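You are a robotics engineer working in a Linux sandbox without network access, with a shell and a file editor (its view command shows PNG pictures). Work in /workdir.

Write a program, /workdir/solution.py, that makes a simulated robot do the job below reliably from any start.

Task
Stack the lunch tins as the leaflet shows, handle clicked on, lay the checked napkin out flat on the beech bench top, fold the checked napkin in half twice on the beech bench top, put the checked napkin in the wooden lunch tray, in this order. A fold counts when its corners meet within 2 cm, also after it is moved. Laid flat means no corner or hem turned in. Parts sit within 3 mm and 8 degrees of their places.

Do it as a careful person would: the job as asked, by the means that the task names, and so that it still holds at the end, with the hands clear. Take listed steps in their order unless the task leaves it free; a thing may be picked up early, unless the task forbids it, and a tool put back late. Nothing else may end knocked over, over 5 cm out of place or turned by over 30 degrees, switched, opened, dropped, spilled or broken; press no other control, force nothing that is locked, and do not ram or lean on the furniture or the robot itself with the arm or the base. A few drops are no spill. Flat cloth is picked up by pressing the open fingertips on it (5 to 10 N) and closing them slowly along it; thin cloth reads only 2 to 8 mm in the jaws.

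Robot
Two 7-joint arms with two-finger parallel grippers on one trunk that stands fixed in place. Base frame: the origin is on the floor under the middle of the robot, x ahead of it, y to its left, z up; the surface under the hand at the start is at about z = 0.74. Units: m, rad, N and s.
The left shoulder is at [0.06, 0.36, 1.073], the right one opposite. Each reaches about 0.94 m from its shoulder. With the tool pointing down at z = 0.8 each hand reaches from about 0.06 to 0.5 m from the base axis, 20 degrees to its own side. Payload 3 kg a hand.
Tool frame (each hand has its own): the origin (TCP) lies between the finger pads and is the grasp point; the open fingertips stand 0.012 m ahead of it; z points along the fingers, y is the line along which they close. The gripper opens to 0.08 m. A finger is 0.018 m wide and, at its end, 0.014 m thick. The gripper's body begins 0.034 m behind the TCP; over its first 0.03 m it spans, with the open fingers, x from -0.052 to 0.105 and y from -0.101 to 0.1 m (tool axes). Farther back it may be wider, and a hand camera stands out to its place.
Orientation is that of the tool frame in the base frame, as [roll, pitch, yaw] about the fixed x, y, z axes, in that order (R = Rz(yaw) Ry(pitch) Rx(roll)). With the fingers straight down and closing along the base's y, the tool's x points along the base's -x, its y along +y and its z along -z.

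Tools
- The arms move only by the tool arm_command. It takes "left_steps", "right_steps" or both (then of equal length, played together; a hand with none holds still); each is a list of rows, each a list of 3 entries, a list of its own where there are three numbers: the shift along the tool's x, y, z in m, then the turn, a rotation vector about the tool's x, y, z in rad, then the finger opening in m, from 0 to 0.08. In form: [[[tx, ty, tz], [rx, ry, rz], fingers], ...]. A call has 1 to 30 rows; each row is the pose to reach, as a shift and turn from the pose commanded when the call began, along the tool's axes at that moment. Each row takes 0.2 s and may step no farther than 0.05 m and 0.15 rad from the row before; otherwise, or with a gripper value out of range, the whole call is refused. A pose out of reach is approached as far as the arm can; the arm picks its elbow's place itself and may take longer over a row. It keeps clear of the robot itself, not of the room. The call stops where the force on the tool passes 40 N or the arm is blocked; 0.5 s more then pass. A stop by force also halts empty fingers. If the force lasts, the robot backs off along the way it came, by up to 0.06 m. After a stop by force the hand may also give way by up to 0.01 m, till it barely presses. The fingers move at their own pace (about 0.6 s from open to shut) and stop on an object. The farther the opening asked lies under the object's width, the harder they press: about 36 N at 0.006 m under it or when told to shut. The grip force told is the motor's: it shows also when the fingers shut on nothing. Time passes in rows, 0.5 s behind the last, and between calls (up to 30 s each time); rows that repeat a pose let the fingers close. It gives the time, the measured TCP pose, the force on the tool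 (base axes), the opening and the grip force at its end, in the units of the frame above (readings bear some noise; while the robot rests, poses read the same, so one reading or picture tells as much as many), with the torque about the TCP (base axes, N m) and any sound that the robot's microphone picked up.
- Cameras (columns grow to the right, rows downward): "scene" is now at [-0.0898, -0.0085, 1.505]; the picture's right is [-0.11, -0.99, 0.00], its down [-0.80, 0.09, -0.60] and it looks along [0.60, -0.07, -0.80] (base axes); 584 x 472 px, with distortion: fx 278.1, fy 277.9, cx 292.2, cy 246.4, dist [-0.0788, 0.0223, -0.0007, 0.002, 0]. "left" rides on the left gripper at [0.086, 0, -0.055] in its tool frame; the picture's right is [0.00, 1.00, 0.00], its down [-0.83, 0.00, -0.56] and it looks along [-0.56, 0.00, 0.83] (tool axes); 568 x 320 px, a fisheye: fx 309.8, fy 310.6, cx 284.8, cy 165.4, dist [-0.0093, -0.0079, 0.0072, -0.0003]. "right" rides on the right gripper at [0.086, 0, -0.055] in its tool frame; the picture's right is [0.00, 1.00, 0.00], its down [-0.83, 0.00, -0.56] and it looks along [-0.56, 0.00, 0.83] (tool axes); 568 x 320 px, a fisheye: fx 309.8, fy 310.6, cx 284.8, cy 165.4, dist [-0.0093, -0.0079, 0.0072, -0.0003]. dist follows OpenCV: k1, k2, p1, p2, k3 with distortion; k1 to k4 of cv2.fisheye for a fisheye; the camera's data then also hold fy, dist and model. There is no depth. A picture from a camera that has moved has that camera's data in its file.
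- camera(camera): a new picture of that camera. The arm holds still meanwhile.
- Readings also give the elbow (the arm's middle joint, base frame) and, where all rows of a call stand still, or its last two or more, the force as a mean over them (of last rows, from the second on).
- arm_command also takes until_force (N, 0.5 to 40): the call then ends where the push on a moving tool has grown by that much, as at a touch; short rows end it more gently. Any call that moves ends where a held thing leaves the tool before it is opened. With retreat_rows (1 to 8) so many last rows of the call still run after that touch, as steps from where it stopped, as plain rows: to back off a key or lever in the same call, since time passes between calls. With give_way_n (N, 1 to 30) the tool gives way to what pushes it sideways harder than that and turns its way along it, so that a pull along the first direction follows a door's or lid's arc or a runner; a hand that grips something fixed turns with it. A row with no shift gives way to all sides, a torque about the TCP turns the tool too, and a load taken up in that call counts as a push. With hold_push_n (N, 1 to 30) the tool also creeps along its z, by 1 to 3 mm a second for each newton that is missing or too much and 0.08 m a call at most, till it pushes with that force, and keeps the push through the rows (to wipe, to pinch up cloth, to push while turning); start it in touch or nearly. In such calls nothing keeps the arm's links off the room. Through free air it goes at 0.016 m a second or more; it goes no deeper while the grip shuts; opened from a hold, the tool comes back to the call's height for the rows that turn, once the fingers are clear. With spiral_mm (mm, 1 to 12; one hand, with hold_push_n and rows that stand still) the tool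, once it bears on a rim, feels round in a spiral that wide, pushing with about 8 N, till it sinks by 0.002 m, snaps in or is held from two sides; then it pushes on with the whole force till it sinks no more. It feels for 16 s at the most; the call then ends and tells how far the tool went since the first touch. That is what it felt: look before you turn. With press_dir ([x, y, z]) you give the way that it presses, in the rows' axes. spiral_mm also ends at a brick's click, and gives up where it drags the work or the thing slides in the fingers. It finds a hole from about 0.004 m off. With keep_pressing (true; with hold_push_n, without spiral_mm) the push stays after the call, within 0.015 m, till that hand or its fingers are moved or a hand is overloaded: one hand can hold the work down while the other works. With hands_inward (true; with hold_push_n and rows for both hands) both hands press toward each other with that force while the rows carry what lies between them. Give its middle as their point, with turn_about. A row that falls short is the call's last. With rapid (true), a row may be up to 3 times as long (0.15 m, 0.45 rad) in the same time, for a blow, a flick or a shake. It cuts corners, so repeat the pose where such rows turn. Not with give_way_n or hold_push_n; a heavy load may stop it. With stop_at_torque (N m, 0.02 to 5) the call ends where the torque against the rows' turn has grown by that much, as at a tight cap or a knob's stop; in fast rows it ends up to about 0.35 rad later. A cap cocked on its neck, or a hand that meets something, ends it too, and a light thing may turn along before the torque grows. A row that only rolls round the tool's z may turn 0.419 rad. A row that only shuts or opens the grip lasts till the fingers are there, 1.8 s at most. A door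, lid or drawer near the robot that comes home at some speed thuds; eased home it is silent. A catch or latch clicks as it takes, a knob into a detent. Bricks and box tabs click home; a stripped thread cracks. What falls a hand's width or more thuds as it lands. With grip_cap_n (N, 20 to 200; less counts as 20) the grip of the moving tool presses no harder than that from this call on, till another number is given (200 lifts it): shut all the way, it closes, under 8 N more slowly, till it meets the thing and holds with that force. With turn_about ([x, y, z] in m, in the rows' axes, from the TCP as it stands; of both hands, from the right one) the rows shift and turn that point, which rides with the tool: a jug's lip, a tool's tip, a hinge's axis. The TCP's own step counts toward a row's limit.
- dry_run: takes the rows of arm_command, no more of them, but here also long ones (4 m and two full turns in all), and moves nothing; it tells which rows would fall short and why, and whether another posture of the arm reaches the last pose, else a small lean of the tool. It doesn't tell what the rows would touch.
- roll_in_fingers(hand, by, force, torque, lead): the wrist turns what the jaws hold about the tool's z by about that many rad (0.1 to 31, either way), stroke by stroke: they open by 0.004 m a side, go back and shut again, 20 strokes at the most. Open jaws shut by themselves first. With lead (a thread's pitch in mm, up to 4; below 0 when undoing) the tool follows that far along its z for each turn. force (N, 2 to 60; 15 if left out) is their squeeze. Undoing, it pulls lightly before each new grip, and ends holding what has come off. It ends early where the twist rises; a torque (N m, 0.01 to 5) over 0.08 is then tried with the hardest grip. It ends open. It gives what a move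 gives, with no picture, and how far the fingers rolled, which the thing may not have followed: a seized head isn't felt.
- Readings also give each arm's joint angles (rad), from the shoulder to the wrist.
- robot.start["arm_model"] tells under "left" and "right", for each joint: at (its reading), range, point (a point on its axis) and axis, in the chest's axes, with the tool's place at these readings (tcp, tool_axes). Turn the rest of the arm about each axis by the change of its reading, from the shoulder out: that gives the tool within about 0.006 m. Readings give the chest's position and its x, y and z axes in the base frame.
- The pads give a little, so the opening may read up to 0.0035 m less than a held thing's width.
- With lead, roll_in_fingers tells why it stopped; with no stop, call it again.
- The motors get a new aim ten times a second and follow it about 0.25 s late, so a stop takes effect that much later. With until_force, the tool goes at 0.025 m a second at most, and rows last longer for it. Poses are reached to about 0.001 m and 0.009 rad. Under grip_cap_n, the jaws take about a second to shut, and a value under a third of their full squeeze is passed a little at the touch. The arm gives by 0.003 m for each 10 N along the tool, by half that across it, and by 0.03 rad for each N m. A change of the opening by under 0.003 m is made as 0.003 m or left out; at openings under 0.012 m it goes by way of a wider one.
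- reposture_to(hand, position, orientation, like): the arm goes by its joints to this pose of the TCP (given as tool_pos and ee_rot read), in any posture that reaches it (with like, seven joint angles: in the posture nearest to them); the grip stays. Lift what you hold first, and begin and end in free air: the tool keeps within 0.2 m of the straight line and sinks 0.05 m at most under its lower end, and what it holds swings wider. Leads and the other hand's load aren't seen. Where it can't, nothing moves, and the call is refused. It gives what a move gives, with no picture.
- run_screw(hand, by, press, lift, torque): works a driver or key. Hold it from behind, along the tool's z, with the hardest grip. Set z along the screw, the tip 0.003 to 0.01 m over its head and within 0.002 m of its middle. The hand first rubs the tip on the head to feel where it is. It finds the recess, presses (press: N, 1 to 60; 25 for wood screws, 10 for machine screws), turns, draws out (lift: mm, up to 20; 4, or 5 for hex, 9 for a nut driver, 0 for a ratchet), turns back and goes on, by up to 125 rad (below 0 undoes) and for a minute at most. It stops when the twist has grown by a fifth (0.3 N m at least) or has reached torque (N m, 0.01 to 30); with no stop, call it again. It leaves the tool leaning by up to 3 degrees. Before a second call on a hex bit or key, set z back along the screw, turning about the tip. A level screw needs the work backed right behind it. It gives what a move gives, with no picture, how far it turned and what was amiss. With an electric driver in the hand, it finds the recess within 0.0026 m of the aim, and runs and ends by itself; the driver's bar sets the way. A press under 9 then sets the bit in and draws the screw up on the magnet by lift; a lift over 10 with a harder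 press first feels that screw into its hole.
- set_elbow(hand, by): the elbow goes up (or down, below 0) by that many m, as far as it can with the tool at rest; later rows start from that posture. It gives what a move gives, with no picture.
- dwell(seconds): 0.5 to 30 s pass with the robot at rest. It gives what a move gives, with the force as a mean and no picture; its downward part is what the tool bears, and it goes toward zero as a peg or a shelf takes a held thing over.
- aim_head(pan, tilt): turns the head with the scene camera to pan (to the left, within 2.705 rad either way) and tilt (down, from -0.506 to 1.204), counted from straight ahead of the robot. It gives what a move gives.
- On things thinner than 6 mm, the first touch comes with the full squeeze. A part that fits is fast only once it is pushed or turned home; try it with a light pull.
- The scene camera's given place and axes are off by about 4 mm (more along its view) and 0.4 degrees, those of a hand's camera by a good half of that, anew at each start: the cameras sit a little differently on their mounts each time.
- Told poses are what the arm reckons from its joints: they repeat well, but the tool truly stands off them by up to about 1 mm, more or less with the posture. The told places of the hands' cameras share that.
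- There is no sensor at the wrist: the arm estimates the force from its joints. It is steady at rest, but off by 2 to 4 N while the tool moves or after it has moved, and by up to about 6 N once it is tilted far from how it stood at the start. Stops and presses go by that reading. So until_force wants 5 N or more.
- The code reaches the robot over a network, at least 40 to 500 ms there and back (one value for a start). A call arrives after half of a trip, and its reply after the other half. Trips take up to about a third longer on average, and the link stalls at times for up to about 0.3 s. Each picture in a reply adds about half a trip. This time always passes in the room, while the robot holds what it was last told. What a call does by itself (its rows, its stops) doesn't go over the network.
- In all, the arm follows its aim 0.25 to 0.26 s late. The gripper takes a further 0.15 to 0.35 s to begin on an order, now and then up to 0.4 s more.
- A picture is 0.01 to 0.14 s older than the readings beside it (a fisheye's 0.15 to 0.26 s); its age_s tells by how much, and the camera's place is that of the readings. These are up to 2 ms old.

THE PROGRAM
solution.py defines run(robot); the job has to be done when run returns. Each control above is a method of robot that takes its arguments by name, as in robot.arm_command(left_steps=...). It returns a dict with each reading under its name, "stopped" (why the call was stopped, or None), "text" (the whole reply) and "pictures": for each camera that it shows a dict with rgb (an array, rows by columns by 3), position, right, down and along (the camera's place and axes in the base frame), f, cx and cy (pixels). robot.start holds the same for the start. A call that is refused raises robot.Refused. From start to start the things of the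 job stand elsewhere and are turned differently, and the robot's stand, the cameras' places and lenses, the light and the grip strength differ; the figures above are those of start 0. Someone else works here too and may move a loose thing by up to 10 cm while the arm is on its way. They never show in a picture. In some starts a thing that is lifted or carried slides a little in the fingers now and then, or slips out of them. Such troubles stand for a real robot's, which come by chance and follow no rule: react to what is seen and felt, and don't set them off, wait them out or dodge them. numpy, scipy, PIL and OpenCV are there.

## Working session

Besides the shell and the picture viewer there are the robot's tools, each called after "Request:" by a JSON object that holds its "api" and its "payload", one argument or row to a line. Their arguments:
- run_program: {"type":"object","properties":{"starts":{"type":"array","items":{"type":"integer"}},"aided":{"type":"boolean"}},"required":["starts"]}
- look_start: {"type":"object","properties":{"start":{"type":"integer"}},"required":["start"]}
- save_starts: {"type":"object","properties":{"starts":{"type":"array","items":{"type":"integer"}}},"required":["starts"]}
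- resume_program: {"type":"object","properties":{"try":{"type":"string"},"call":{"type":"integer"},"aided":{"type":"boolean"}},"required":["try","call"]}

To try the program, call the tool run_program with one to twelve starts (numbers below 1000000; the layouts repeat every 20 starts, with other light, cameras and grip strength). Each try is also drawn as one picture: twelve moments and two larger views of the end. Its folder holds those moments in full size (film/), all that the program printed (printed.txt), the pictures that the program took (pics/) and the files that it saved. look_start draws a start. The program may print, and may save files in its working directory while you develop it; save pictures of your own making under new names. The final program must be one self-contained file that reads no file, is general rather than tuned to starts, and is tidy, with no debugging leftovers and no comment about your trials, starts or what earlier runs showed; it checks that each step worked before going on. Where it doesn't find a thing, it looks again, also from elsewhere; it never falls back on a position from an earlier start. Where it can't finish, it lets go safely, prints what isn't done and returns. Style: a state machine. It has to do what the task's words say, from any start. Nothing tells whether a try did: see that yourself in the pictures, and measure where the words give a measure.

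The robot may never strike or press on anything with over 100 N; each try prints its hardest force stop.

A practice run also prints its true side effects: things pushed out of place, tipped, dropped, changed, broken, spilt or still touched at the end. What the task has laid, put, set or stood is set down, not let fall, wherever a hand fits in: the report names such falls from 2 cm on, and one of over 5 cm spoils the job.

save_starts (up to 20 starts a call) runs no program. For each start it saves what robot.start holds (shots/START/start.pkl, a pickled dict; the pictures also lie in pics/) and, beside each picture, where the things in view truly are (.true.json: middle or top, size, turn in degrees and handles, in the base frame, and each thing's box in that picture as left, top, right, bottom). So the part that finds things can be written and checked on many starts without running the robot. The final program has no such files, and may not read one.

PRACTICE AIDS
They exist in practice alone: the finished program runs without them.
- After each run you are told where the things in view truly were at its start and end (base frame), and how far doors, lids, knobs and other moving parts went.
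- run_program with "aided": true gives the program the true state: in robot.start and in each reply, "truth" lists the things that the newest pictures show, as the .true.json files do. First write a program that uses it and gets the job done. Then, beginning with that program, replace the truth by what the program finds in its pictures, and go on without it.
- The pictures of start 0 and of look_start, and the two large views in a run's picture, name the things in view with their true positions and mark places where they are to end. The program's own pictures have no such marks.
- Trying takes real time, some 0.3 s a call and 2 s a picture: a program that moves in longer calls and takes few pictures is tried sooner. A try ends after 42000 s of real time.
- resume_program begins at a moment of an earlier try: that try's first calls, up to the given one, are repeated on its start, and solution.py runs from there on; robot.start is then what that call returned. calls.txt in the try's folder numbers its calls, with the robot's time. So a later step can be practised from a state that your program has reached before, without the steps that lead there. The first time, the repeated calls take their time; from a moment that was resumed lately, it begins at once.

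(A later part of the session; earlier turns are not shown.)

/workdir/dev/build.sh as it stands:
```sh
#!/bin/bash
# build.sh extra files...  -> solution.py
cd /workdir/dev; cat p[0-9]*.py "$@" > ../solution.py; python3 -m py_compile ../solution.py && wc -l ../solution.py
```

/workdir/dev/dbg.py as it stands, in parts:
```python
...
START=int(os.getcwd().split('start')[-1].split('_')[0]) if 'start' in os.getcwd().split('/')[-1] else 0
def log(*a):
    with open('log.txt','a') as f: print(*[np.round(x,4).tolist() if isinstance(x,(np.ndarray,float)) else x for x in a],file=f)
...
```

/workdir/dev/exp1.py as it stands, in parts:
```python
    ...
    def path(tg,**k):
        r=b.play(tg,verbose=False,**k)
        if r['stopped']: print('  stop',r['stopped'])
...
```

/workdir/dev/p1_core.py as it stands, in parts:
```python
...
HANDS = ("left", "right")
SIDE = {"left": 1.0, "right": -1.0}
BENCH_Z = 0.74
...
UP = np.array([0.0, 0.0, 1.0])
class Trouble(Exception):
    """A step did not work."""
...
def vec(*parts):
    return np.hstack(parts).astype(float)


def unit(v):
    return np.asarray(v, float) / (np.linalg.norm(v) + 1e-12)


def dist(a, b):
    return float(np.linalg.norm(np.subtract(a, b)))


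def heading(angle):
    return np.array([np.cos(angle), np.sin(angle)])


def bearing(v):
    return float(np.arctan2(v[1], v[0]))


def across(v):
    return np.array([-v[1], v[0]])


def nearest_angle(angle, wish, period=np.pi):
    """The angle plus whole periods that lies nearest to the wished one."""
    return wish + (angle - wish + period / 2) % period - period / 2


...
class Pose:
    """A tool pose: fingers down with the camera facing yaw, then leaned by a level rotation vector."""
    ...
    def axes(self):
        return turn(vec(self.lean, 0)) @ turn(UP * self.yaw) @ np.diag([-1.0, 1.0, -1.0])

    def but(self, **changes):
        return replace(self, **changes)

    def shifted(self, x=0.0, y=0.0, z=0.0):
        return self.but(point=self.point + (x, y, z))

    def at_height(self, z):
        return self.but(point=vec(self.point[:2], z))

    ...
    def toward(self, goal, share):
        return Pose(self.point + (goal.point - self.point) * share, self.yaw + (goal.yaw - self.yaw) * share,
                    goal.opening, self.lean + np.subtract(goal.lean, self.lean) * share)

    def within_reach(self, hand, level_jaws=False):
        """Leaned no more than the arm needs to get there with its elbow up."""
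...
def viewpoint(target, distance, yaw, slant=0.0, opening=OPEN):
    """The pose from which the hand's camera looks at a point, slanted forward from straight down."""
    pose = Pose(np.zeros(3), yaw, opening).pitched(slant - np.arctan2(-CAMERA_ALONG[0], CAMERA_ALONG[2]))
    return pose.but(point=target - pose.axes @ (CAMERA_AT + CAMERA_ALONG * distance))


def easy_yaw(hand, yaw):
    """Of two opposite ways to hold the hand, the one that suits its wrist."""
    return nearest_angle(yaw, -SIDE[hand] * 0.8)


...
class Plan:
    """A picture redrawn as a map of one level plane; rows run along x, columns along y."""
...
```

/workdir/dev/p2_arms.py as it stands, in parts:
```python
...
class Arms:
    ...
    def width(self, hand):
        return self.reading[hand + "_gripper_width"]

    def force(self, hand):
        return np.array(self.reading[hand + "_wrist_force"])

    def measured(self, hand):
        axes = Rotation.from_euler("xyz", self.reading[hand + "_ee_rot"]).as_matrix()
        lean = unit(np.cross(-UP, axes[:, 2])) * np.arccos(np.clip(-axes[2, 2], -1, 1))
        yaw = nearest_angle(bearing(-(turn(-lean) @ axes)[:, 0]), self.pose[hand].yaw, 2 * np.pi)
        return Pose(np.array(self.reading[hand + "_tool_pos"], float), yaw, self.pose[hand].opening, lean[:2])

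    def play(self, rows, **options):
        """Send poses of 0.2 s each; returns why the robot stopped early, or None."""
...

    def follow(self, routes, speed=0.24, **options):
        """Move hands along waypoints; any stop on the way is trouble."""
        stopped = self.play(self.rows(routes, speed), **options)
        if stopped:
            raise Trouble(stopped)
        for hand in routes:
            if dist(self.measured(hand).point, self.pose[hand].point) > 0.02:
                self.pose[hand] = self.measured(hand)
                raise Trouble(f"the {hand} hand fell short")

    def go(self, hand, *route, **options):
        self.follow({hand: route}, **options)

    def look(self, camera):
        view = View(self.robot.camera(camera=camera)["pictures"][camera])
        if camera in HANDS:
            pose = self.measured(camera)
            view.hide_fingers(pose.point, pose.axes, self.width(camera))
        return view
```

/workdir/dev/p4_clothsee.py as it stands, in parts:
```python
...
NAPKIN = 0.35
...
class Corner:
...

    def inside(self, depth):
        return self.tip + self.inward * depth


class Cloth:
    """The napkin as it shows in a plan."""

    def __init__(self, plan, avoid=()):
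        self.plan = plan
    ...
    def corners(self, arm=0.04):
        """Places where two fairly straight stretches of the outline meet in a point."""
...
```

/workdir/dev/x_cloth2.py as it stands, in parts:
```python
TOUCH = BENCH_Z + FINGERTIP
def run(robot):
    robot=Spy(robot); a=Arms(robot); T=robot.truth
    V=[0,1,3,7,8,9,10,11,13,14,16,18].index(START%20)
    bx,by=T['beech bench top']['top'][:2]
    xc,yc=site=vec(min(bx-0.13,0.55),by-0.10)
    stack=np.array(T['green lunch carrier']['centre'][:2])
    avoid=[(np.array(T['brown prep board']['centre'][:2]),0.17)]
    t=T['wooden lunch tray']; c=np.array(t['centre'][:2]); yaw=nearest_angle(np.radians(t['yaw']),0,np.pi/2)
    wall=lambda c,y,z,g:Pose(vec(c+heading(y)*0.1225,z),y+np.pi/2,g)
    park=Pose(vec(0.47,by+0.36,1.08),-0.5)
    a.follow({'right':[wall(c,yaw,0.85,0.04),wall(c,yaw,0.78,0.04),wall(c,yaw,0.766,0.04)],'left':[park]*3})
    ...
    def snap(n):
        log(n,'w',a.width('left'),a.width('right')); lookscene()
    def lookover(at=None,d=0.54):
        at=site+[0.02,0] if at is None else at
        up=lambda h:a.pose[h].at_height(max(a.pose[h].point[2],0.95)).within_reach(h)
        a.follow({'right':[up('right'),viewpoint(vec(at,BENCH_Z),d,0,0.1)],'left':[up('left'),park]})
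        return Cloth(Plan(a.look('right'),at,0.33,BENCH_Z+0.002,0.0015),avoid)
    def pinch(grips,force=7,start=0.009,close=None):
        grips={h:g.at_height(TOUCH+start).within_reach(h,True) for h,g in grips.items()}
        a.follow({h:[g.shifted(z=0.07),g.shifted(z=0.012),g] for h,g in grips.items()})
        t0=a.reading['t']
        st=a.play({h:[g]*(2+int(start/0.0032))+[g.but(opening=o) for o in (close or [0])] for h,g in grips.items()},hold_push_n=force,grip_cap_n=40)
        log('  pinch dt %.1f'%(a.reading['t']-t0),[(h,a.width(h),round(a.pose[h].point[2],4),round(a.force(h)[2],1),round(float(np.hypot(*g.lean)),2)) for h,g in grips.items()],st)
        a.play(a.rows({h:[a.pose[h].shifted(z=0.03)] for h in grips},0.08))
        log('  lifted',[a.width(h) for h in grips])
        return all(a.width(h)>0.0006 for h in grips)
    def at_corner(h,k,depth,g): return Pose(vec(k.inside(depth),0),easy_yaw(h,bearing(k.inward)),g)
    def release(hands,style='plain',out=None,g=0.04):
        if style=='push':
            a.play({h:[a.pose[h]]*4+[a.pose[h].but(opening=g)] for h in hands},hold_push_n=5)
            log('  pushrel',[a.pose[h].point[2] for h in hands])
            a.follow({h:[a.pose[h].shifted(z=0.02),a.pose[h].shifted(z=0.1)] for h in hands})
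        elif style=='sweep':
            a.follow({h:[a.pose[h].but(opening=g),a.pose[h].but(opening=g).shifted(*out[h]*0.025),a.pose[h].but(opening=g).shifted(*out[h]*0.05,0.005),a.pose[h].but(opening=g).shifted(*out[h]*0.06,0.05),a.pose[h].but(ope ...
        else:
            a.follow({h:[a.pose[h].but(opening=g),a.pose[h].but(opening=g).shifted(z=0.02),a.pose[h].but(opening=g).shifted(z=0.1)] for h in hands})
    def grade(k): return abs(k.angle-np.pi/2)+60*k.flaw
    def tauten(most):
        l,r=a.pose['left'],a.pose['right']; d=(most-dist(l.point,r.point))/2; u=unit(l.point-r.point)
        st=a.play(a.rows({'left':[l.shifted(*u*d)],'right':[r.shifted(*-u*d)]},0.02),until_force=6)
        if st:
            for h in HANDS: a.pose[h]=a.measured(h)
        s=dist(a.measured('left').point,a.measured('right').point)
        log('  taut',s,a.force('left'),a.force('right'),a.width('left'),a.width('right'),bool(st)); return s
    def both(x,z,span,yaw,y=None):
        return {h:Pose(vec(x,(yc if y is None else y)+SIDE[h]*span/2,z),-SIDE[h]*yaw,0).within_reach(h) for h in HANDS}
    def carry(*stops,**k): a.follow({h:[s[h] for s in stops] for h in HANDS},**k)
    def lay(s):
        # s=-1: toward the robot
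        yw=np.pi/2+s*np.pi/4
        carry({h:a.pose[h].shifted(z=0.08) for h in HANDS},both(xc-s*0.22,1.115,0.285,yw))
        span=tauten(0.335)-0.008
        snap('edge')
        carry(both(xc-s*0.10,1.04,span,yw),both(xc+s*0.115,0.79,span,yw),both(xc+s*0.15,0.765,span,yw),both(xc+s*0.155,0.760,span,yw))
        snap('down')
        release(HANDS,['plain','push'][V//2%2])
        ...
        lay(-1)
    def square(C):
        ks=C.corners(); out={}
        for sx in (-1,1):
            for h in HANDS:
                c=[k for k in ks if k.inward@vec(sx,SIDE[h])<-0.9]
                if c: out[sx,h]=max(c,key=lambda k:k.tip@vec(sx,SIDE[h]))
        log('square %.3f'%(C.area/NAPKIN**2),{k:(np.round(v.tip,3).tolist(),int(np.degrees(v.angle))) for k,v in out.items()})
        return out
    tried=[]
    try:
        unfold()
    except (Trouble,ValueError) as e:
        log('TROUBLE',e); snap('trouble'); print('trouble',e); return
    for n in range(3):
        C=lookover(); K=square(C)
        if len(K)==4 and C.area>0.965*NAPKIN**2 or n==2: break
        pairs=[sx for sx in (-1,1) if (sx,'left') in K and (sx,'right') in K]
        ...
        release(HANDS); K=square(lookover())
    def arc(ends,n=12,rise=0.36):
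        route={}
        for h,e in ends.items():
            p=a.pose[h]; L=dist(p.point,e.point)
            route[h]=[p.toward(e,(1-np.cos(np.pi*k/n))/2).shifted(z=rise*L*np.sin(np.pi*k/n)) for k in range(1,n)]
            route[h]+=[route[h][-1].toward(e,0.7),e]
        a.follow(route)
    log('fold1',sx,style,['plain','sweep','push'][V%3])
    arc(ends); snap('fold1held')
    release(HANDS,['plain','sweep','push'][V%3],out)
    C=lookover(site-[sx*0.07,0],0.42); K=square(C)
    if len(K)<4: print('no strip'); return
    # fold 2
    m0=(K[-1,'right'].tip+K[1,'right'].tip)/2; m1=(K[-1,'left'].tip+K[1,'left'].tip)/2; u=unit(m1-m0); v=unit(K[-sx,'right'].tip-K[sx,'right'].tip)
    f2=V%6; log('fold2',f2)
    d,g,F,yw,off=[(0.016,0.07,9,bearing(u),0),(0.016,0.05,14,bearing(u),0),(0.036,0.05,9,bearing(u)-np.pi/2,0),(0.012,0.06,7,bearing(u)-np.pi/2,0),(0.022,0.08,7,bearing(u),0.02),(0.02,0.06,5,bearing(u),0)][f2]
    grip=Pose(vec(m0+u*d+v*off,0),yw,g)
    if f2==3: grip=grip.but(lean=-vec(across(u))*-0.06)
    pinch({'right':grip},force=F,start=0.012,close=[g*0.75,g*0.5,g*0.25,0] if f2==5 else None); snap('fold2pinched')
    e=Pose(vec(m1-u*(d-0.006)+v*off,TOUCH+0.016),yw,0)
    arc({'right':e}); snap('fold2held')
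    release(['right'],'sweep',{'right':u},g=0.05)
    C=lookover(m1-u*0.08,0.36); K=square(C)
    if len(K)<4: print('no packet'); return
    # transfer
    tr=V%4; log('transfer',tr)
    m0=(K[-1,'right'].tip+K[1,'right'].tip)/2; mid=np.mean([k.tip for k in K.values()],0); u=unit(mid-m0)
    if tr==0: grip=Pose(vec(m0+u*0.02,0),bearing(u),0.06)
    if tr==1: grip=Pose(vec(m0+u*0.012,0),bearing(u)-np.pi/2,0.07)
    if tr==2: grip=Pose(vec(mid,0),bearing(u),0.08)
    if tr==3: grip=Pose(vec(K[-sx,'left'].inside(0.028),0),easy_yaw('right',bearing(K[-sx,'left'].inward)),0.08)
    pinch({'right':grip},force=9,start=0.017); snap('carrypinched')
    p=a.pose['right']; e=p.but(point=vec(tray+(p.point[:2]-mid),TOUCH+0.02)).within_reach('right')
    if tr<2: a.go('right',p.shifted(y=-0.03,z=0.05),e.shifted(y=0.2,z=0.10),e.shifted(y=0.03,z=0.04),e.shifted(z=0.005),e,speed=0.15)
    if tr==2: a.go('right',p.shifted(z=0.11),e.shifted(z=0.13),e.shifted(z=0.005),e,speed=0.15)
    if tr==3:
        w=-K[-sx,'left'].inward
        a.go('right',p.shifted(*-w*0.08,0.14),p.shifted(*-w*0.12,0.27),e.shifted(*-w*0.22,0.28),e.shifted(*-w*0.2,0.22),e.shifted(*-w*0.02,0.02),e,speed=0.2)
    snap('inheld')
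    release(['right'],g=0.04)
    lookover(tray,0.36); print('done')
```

View /workdir/dev/b.png

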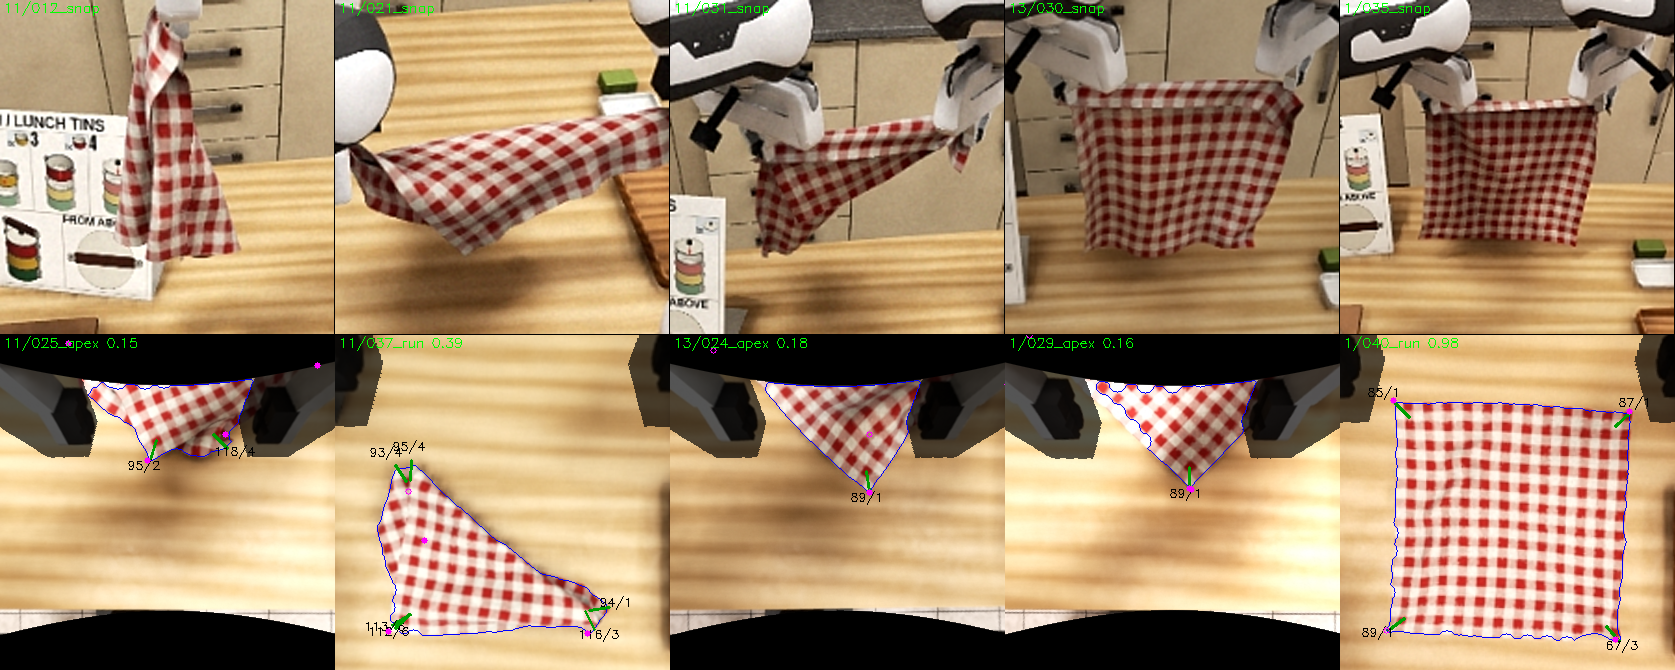

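```bash
cd /workdir
python3 - <<'E'
s=open('dev/p2_arms.py').read()
s=s.replace('''    def follow(self, routes, speed=0.24, **options):
        """Move hands along waypoints; any stop on the way is trouble."""
        stopped = self.play(self.rows(routes, speed), **options)
        if stopped:
            raise Trouble(stopped)
        for hand in routes:
            if dist(self.measured(hand).point, self.pose[hand].point) > 0.02:
                self.pose[hand] = self.measured(hand)
                raise Trouble(f"the {hand} hand fell short")
''','''    def follow(self, routes, speed=0.24, ease=0, leeway=0.02, **options):
        """Move hands along waypoints, the last stretch in at least ease rows; any stop on the way is trouble."""
        routes = {hand: list(route) for hand, route in routes.items()}
        for hand, route in routes.items():
            before = ([self.pose[hand]] + route)[-2]
            route[-1:-1] = [before.toward(route[-1], k / ease) for k in range(1, ease)]
        stopped = self.play(self.rows(routes, speed), **options)
        if stopped:
            raise Trouble(stopped)
        for hand in routes:
            short = dist(self.measured(hand).point, self.pose[hand].point)
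            if short > 0.02:
                self.pose[hand] = self.measured(hand)
            if short > leeway:
                raise Trouble(f"the {hand} hand fell short")
''')
open('dev/p2_arms.py','w').write(s)
s=open('dev/p4_clothsee.py').read()
s=s.replace('''    def inside(self, depth):
        return self.tip + self.inward * depth
''','''    def inside(self, depth):
        return self.tip + self.inward * depth

    def hems(self, first):
        """The ways along its two hems, beginning with the one nearer to a given way."""
        ways = [heading(bearing(self.inward) + side * self.angle / 2) for side in (-1, 1)]
        return sorted(ways, key=lambda way: -way @ first)
''')
open('dev/p4_clothsee.py','w').write(s)

s=open('dev/x_cloth2.py').read()
s=s.replace("V=[0,1,3,7,8,9,10,11,13,14,16,18].index(START%20)","V=[0,1,3,7,8,9,10,11,13,14,16,18].index(START%20); G,LAP=[(0.03,0.004),(0.036,0.006),(0.044,0.006),(0.036,0.010)][V%4]")
a=s.index("    def pinch("); b=s.index("    def release(")
s=s[:a]+'''    def pinch(grips,force=9,layers=1,roll=0):
        grips={h:g.at_height(TOUCH+0.002*layers+0.001).within_reach(h,True) for h,g in grips.items()}
        grips={h:g.shifted(z=0.009*np.hypot(*g.lean)) for h,g in grips.items()}
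        a.follow({h:[g.shifted(z=0.08),g.shifted(z=0.03),g.shifted(z=0.011),g] for h,g in grips.items()},ease=3)
        t0=a.reading['t']; f0=[round(a.force(h)[2],1) for h in grips]
        if roll:
            g=grips['right']; R=lambda o:g.but(opening=o,lean=g.lean+heading(g.yaw)*np.sign(roll)*min(abs(roll)/(o+0.014),0.14),point=g.point-[0,0,0.002])
            rows={'right':[R(g.opening)]*5+[R(g.opening*k) for k in (0.75,0.5,0.25,0)]}
        else: rows={h:[g]*4+[g.but(opening=0)] for h,g in grips.items()}
        st=a.play(rows,hold_push_n=force,grip_cap_n=40)
        d=[(h,a.width(h),round(float(a.pose[h].point[2]),4),float(round(a.force(h)[2],1)),round(float(np.hypot(*g.lean)),2)) for h,g in grips.items()]
        dt=a.reading['t']-t0
        a.play(a.rows({h:[a.pose[h].shifted(z=0.015),a.pose[h].shifted(z=0.04)] for h in grips},0.13))
        log('  pinch dt %.1f'%dt,np.array(f0),d,'->',[a.width(h) for h in grips])
        return all(a.width(h)>0.0012 for h in grips)
    def at_corner(h,k,depth,g): return Pose(vec(k.inside(depth),0),easy_yaw(h,bearing(k.inward)),g)
    def at_hem(h,k,way,g=None,lap=None):
        g=g or G; lap=lap or LAP
        v,u=k.hems(way); n=across(v)*np.sign(across(v)@u)
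        return Pose(vec(k.tip+n*(g/2+lap)+v*0.016,0),nearest_angle(bearing(v),-SIDE[h]*np.pi/2),g)
'''+s[b:]
a=s.index("    def lay(s)"); b=s.index("    def square(")
s=s[:a]+'''    def lay(s,first=False):
        yw=np.pi/2; span=0.312
        carry({h:a.pose[h].shifted(z=0.05) for h in HANDS},both(xc-s*0.23,1.115,0.285,yw))
        if first and V%2: span=tauten(0.33)-0.008
        else: carry(both(xc-s*0.23,1.115,span,yw))
        snap('edge')
        if min(a.width(h) for h in HANDS)<0.0012: raise Trouble('slipped')
        carry(both(xc-s*0.11,1.045,span,yw),both(xc+s*0.125,0.795,span,yw),both(xc+s*0.16,0.768,span,yw),both(xc+s*0.165,0.762,span,yw))
        release(HANDS,['plain','sweep'][V//2%2],{h:vec(s,0) for h in HANDS})
    def unfold():
        for n in range(4):
            C=lookover(vec(bx-0.12,by-0.05) if not tried else None,0.40 if not tried else 0.54)
            k=min(C.corners(),key=lambda k:grade(k)-0.4*k.inward[1])
            d,g=[(0.034,0.07),(0.04,0.08),(0.03,0.06)][(V+n)%3]
            log('first',k.tip,k.angle,d,g)
            if pinch({'right':at_corner('right',k,d,g)},layers=2): break
        else: raise Trouble('first')
        tried.append(1)
        P=lambda y,z:Pose(vec(xc-0.05,yc+y,z),np.pi/2,0).within_reach('right')
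        a.go('right',a.pose['right'].shifted(z=0.06),P(0.04,1.12),P(0.15,1.25))
        snap('hang')
        if a.width('right')<0.0012: raise Trouble('slipped')
        a.go('right',P(0.02,1.16),P(-0.22,0.94),P(-0.28,0.89))
        for n in range(3):
            a.go('left',viewpoint(vec(xc-0.03,yc+0.04,BENCH_Z),0.33,-np.pi/2,0.25).within_reach('left'),leeway=0.1)
            def tip(): return Cloth(Plan(a.look('left'),vec(xc,yc+0.05),0.22,BENCH_Z+0.006,0.001),avoid)
            C=tip(); hold=a.pose['right'].point[:2]
            k=max(C.corners(),key=lambda k:dist(k.tip,hold)-0.04*grade(k))
            style=(V//4+n)%3
            log('tip',k.tip,k.angle,k.flaw,style)
            if pinch({'left':[at_hem('left',k,vec(-1,0)),at_hem('left',k,vec(1,0)),at_corner('left',k,0.031,0.07)][style]}): break
        else: raise Trouble('tip')
        span=0.41
        carry({h:a.pose[h].shifted(y=-SIDE[h]*0.01,z=0.03) for h in HANDS},both(xc-0.15,1.04,span,np.pi/2))
        snap('diag')
        if min(a.width(h) for h in HANDS)<0.0012: raise Trouble('slipped')
        carry(both(xc-0.07,0.97,span,np.pi/2),both(xc+0.07,0.81,span,np.pi/2),both(xc+0.11,0.785,span-0.01,np.pi/2))
        release(['right'])
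        for n in range(3):
            a.go('right',a.pose['right'].at_height(0.92),viewpoint(vec(xc-0.08,yc-0.03,BENCH_Z),0.32,0.5,0.1).within_reach('right'),leeway=0.1)
            def apex(): return Cloth(Plan(a.look('right'),vec(xc-0.1,yc),0.2,BENCH_Z+0.002,0.001),avoid)
            k=min(apex().corners(),key=lambda k:k.tip[0]+0.03*grade(k))
            style=(V//3+n)%2
            log('apex',k.tip,k.angle,style)
            if pinch({'right':[at_hem('right',k,vec(0,1)),at_corner('right',k,0.025,0.032)][style]},layers=2): break
        else: raise Trouble('apex')
        lay(-1,True)
'''+s[b:]
a=s.index("    tried=[]")
s=s[:a]+'''    def arc(ends,n=12,rise=0.36):
        route={}
        for h,e in ends.items():
            p=a.pose[h]; L=dist(p.point,e.point)
            route[h]=[p.toward(e,(1-np.cos(np.pi*k/n))/2).shifted(z=rise*L*np.sin(np.pi*k/n)) for k in range(1,n)]+[e]
        a.follow(route,ease=2)
    def letgo():
        a.play(a.rows({h:[a.pose[h].at_height(min(a.pose[h].point[2],0.86)) if a.width(h)>0.0012 and a.width(h)<0.02 else a.pose[h]] for h in HANDS},0.2)); release(HANDS)
    tried=[]; fresh=True
    for n in range(5):
        try:
            if fresh: unfold()
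            C=lookover(); K=square(C); fresh=False
            if len(K)==4 and C.area>0.965*NAPKIN**2: break
            pairs=[sx for sx in (-1,1) if (sx,'left') in K and (sx,'right') in K and abs(dist(K[sx,'left'].tip,K[sx,'right'].tip)-NAPKIN)<0.04]
            if not pairs or C.area<0.6*NAPKIN**2: fresh=True; continue
            sx=min(pairs,key=lambda sx:grade(K[sx,'left'])+grade(K[sx,'right'])+10*abs(dist(K[sx,'left'].tip,K[sx,'right'].tip)-NAPKIN)+0.1*sx)
            log('relay',sx)
            if pinch({h:at_hem(h,K[sx,h],vec(0,-SIDE[h])) for h in HANDS}): lay(sx)
            else: letgo()
        except (Trouble,ValueError) as e:
            log('TROUBLE',e); letgo(); fresh=True
    else: print('not flat'); return
    # fold 1
    sx=1 if V%3 else -1
    for n in range(3):
        grips={h:at_hem(h,K[sx,h],vec(0,-SIDE[h]),G+0.006*n,LAP+0.002*n) for h in HANDS}; ends={}; out={}
        inset=[0.002,0.010][V%2]
        for h,o in (('left','right'),('right','left')):
            u=unit(K[-sx,h].tip-K[sx,h].tip); v=unit(K[-sx,o].tip-K[-sx,h].tip)
            ends[h]=Pose(vec(K[-sx,h].tip-u*inset+v*0.016,TOUCH+0.011),nearest_angle(bearing(v),-SIDE[h]*np.pi/2),0).within_reach(h); out[h]=u
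        if pinch(grips): break
        a.follow({h:[a.pose[h].at_height(0.765)] for h in HANDS},ease=2); release(HANDS); K=square(lookover())
        if len(K)<4: print('lost'); return
    log('fold1',sx,inset,['plain','sweep'][V//2%2])
    arc(ends); snap('fold1held')
    release(HANDS,['plain','sweep'][V//2%2],out)
    # fold 2
    for n in range(3):
        C=lookover(site-[sx*0.07,0],0.42); K=square(C)
        if len(K)<4: print('no strip'); return
        m0=(K[-1,'right'].tip+K[1,'right'].tip)/2; m1=(K[-1,'left'].tip+K[1,'left'].tip)/2; u=unit(m1-m0)
        f2=(V+n)%6; log('fold2',f2); yw=bearing(u)-np.pi/2
        d,g,F,yw,roll=[(0.036,0.06,9,yw,0),(0.048,0.08,9,yw,0),(0.022,0.06,9,yw,0.0045),(0.02,0.08,9,yw+np.pi/2,0),(0.036,0.06,16,yw,0),(0.032,0.08,9,yw,0.006)][f2]
        pinch({'right':Pose(vec(m0+u*d,0),yw,g)},force=F,layers=2,roll=roll); snap('fold2pinched')
        if a.width('right')>0.003: break
        a.go('right',a.pose['right'].at_height(0.768),ease=2); release(['right'],'sweep',{'right':-u})
    else: print('no double grasp'); return
    e=Pose(vec(m1-u*0.012,TOUCH+0.018),yw,0).within_reach('right')
    arc({'right':e}); snap('fold2held')
    release(['right'],'sweep',{'right':u},g=0.05)
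    C=lookover(m1-u*0.08,0.36); K=square(C)
    if len(K)<4: print('no packet'); return
    # transfer
    tr=V%4; log('transfer',tr)
    m0=(K[-1,'right'].tip+K[1,'right'].tip)/2; mid=np.mean([k.tip for k in K.values()],0); u=unit(mid-m0)
    if tr==0: grip=Pose(vec(m0+u*0.02,0),bearing(u),0.07)
    if tr==1: grip=Pose(vec(m0+u*0.02,0),bearing(u)-np.pi/2,0.07)
    if tr==2: grip=Pose(vec(mid,0),bearing(u),0.08)
    if tr==3: grip=Pose(vec(K[-sx,'left'].inside(0.032),0),easy_yaw('right',bearing(K[-sx,'left'].inward)),0.08)
    pinch({'right':grip},layers=4 if tr<3 else 1); snap('carrypinched')
    p=a.pose['right']; e=p.but(point=vec(tray+(p.point[:2]-mid),TOUCH+0.022)).within_reach('right')
    if tr<2: a.go('right',p.shifted(y=-0.03,z=0.04),e.shifted(y=0.2,z=0.09),e.shifted(y=0.03,z=0.04),e.shifted(z=0.005),e,speed=0.15)
    if tr==2: a.go('right',p.shifted(z=0.10),e.shifted(z=0.13),e.shifted(z=0.005),e,speed=0.15)
    if tr==3:
        w=-K[-sx,'left'].inward
        a.go('right',*[q.within_reach('right') for q in (p.shifted(*-w*0.08,0.14),p.shifted(*-w*0.12,0.27),e.shifted(*-w*0.22,0.28),e.shifted(*-w*0.2,0.22),e.shifted(*-w*0.02,0.02),e)],speed=0.2)
    snap('inheld')
    release(['right'],g=0.04)
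    lookover(tray,0.36); print('done')
'''
open('dev/x_cloth3.py','w').write(s)
E
dev/build.sh dbg.py x_cloth3.py; python3 - <<'E'
import sys; sys.path.insert(0,'/workdir/dev')
from tl import *
# sign of roll: yaw 0, the outer finger is at -y and has to be the lower one
p=Pose(np.zeros(3),0.0,0.06,heading(0.0)*0.1); print((p.axes@[0,-0.03,0.012]),(p.axes@[0,0.03,0.012]))
E
grep -n "" runs/009_start16/calls.txt | tail -2 | cut -c1-300
```

```text
586 ../solution.py
[ 0.         -0.02865212 -0.01493505] [ 0.          0.03104813 -0.00894505]
15:15 35.4 s arm_command
16:16 35.4 s camera
```

```bash
cd /workdir; ls; ls dev; wc -l solution.py dev/*.py
```

```text
__pycache__
dev
pics
runs
shots
solution.py
start0
a.png
b.png
build.sh
dbg.py
exp1.py
layouts.py
lib0.py
m.py
mont.png
mont.py
p1_core.py
p2_arms.py
p4_clothsee.py
t_seg.py
tl.py
vis.py
x_cloth2.py
x_cloth3.py
x_survey.py
  586 solution.py
   27 dev/dbg.py
  143 dev/exp1.py
   25 dev/layouts.py
   53 dev/lib0.py
   15 dev/m.py
   16 dev/mont.py
  202 dev/p1_core.py
   83 dev/p2_arms.py
   83 dev/p4_clothsee.py
    3 dev/t_seg.py
   34 dev/tl.py
   22 dev/vis.py
  177 dev/x_cloth2.py
  191 dev/x_cloth3.py
   33 dev/x_survey.py
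 1693 total
```

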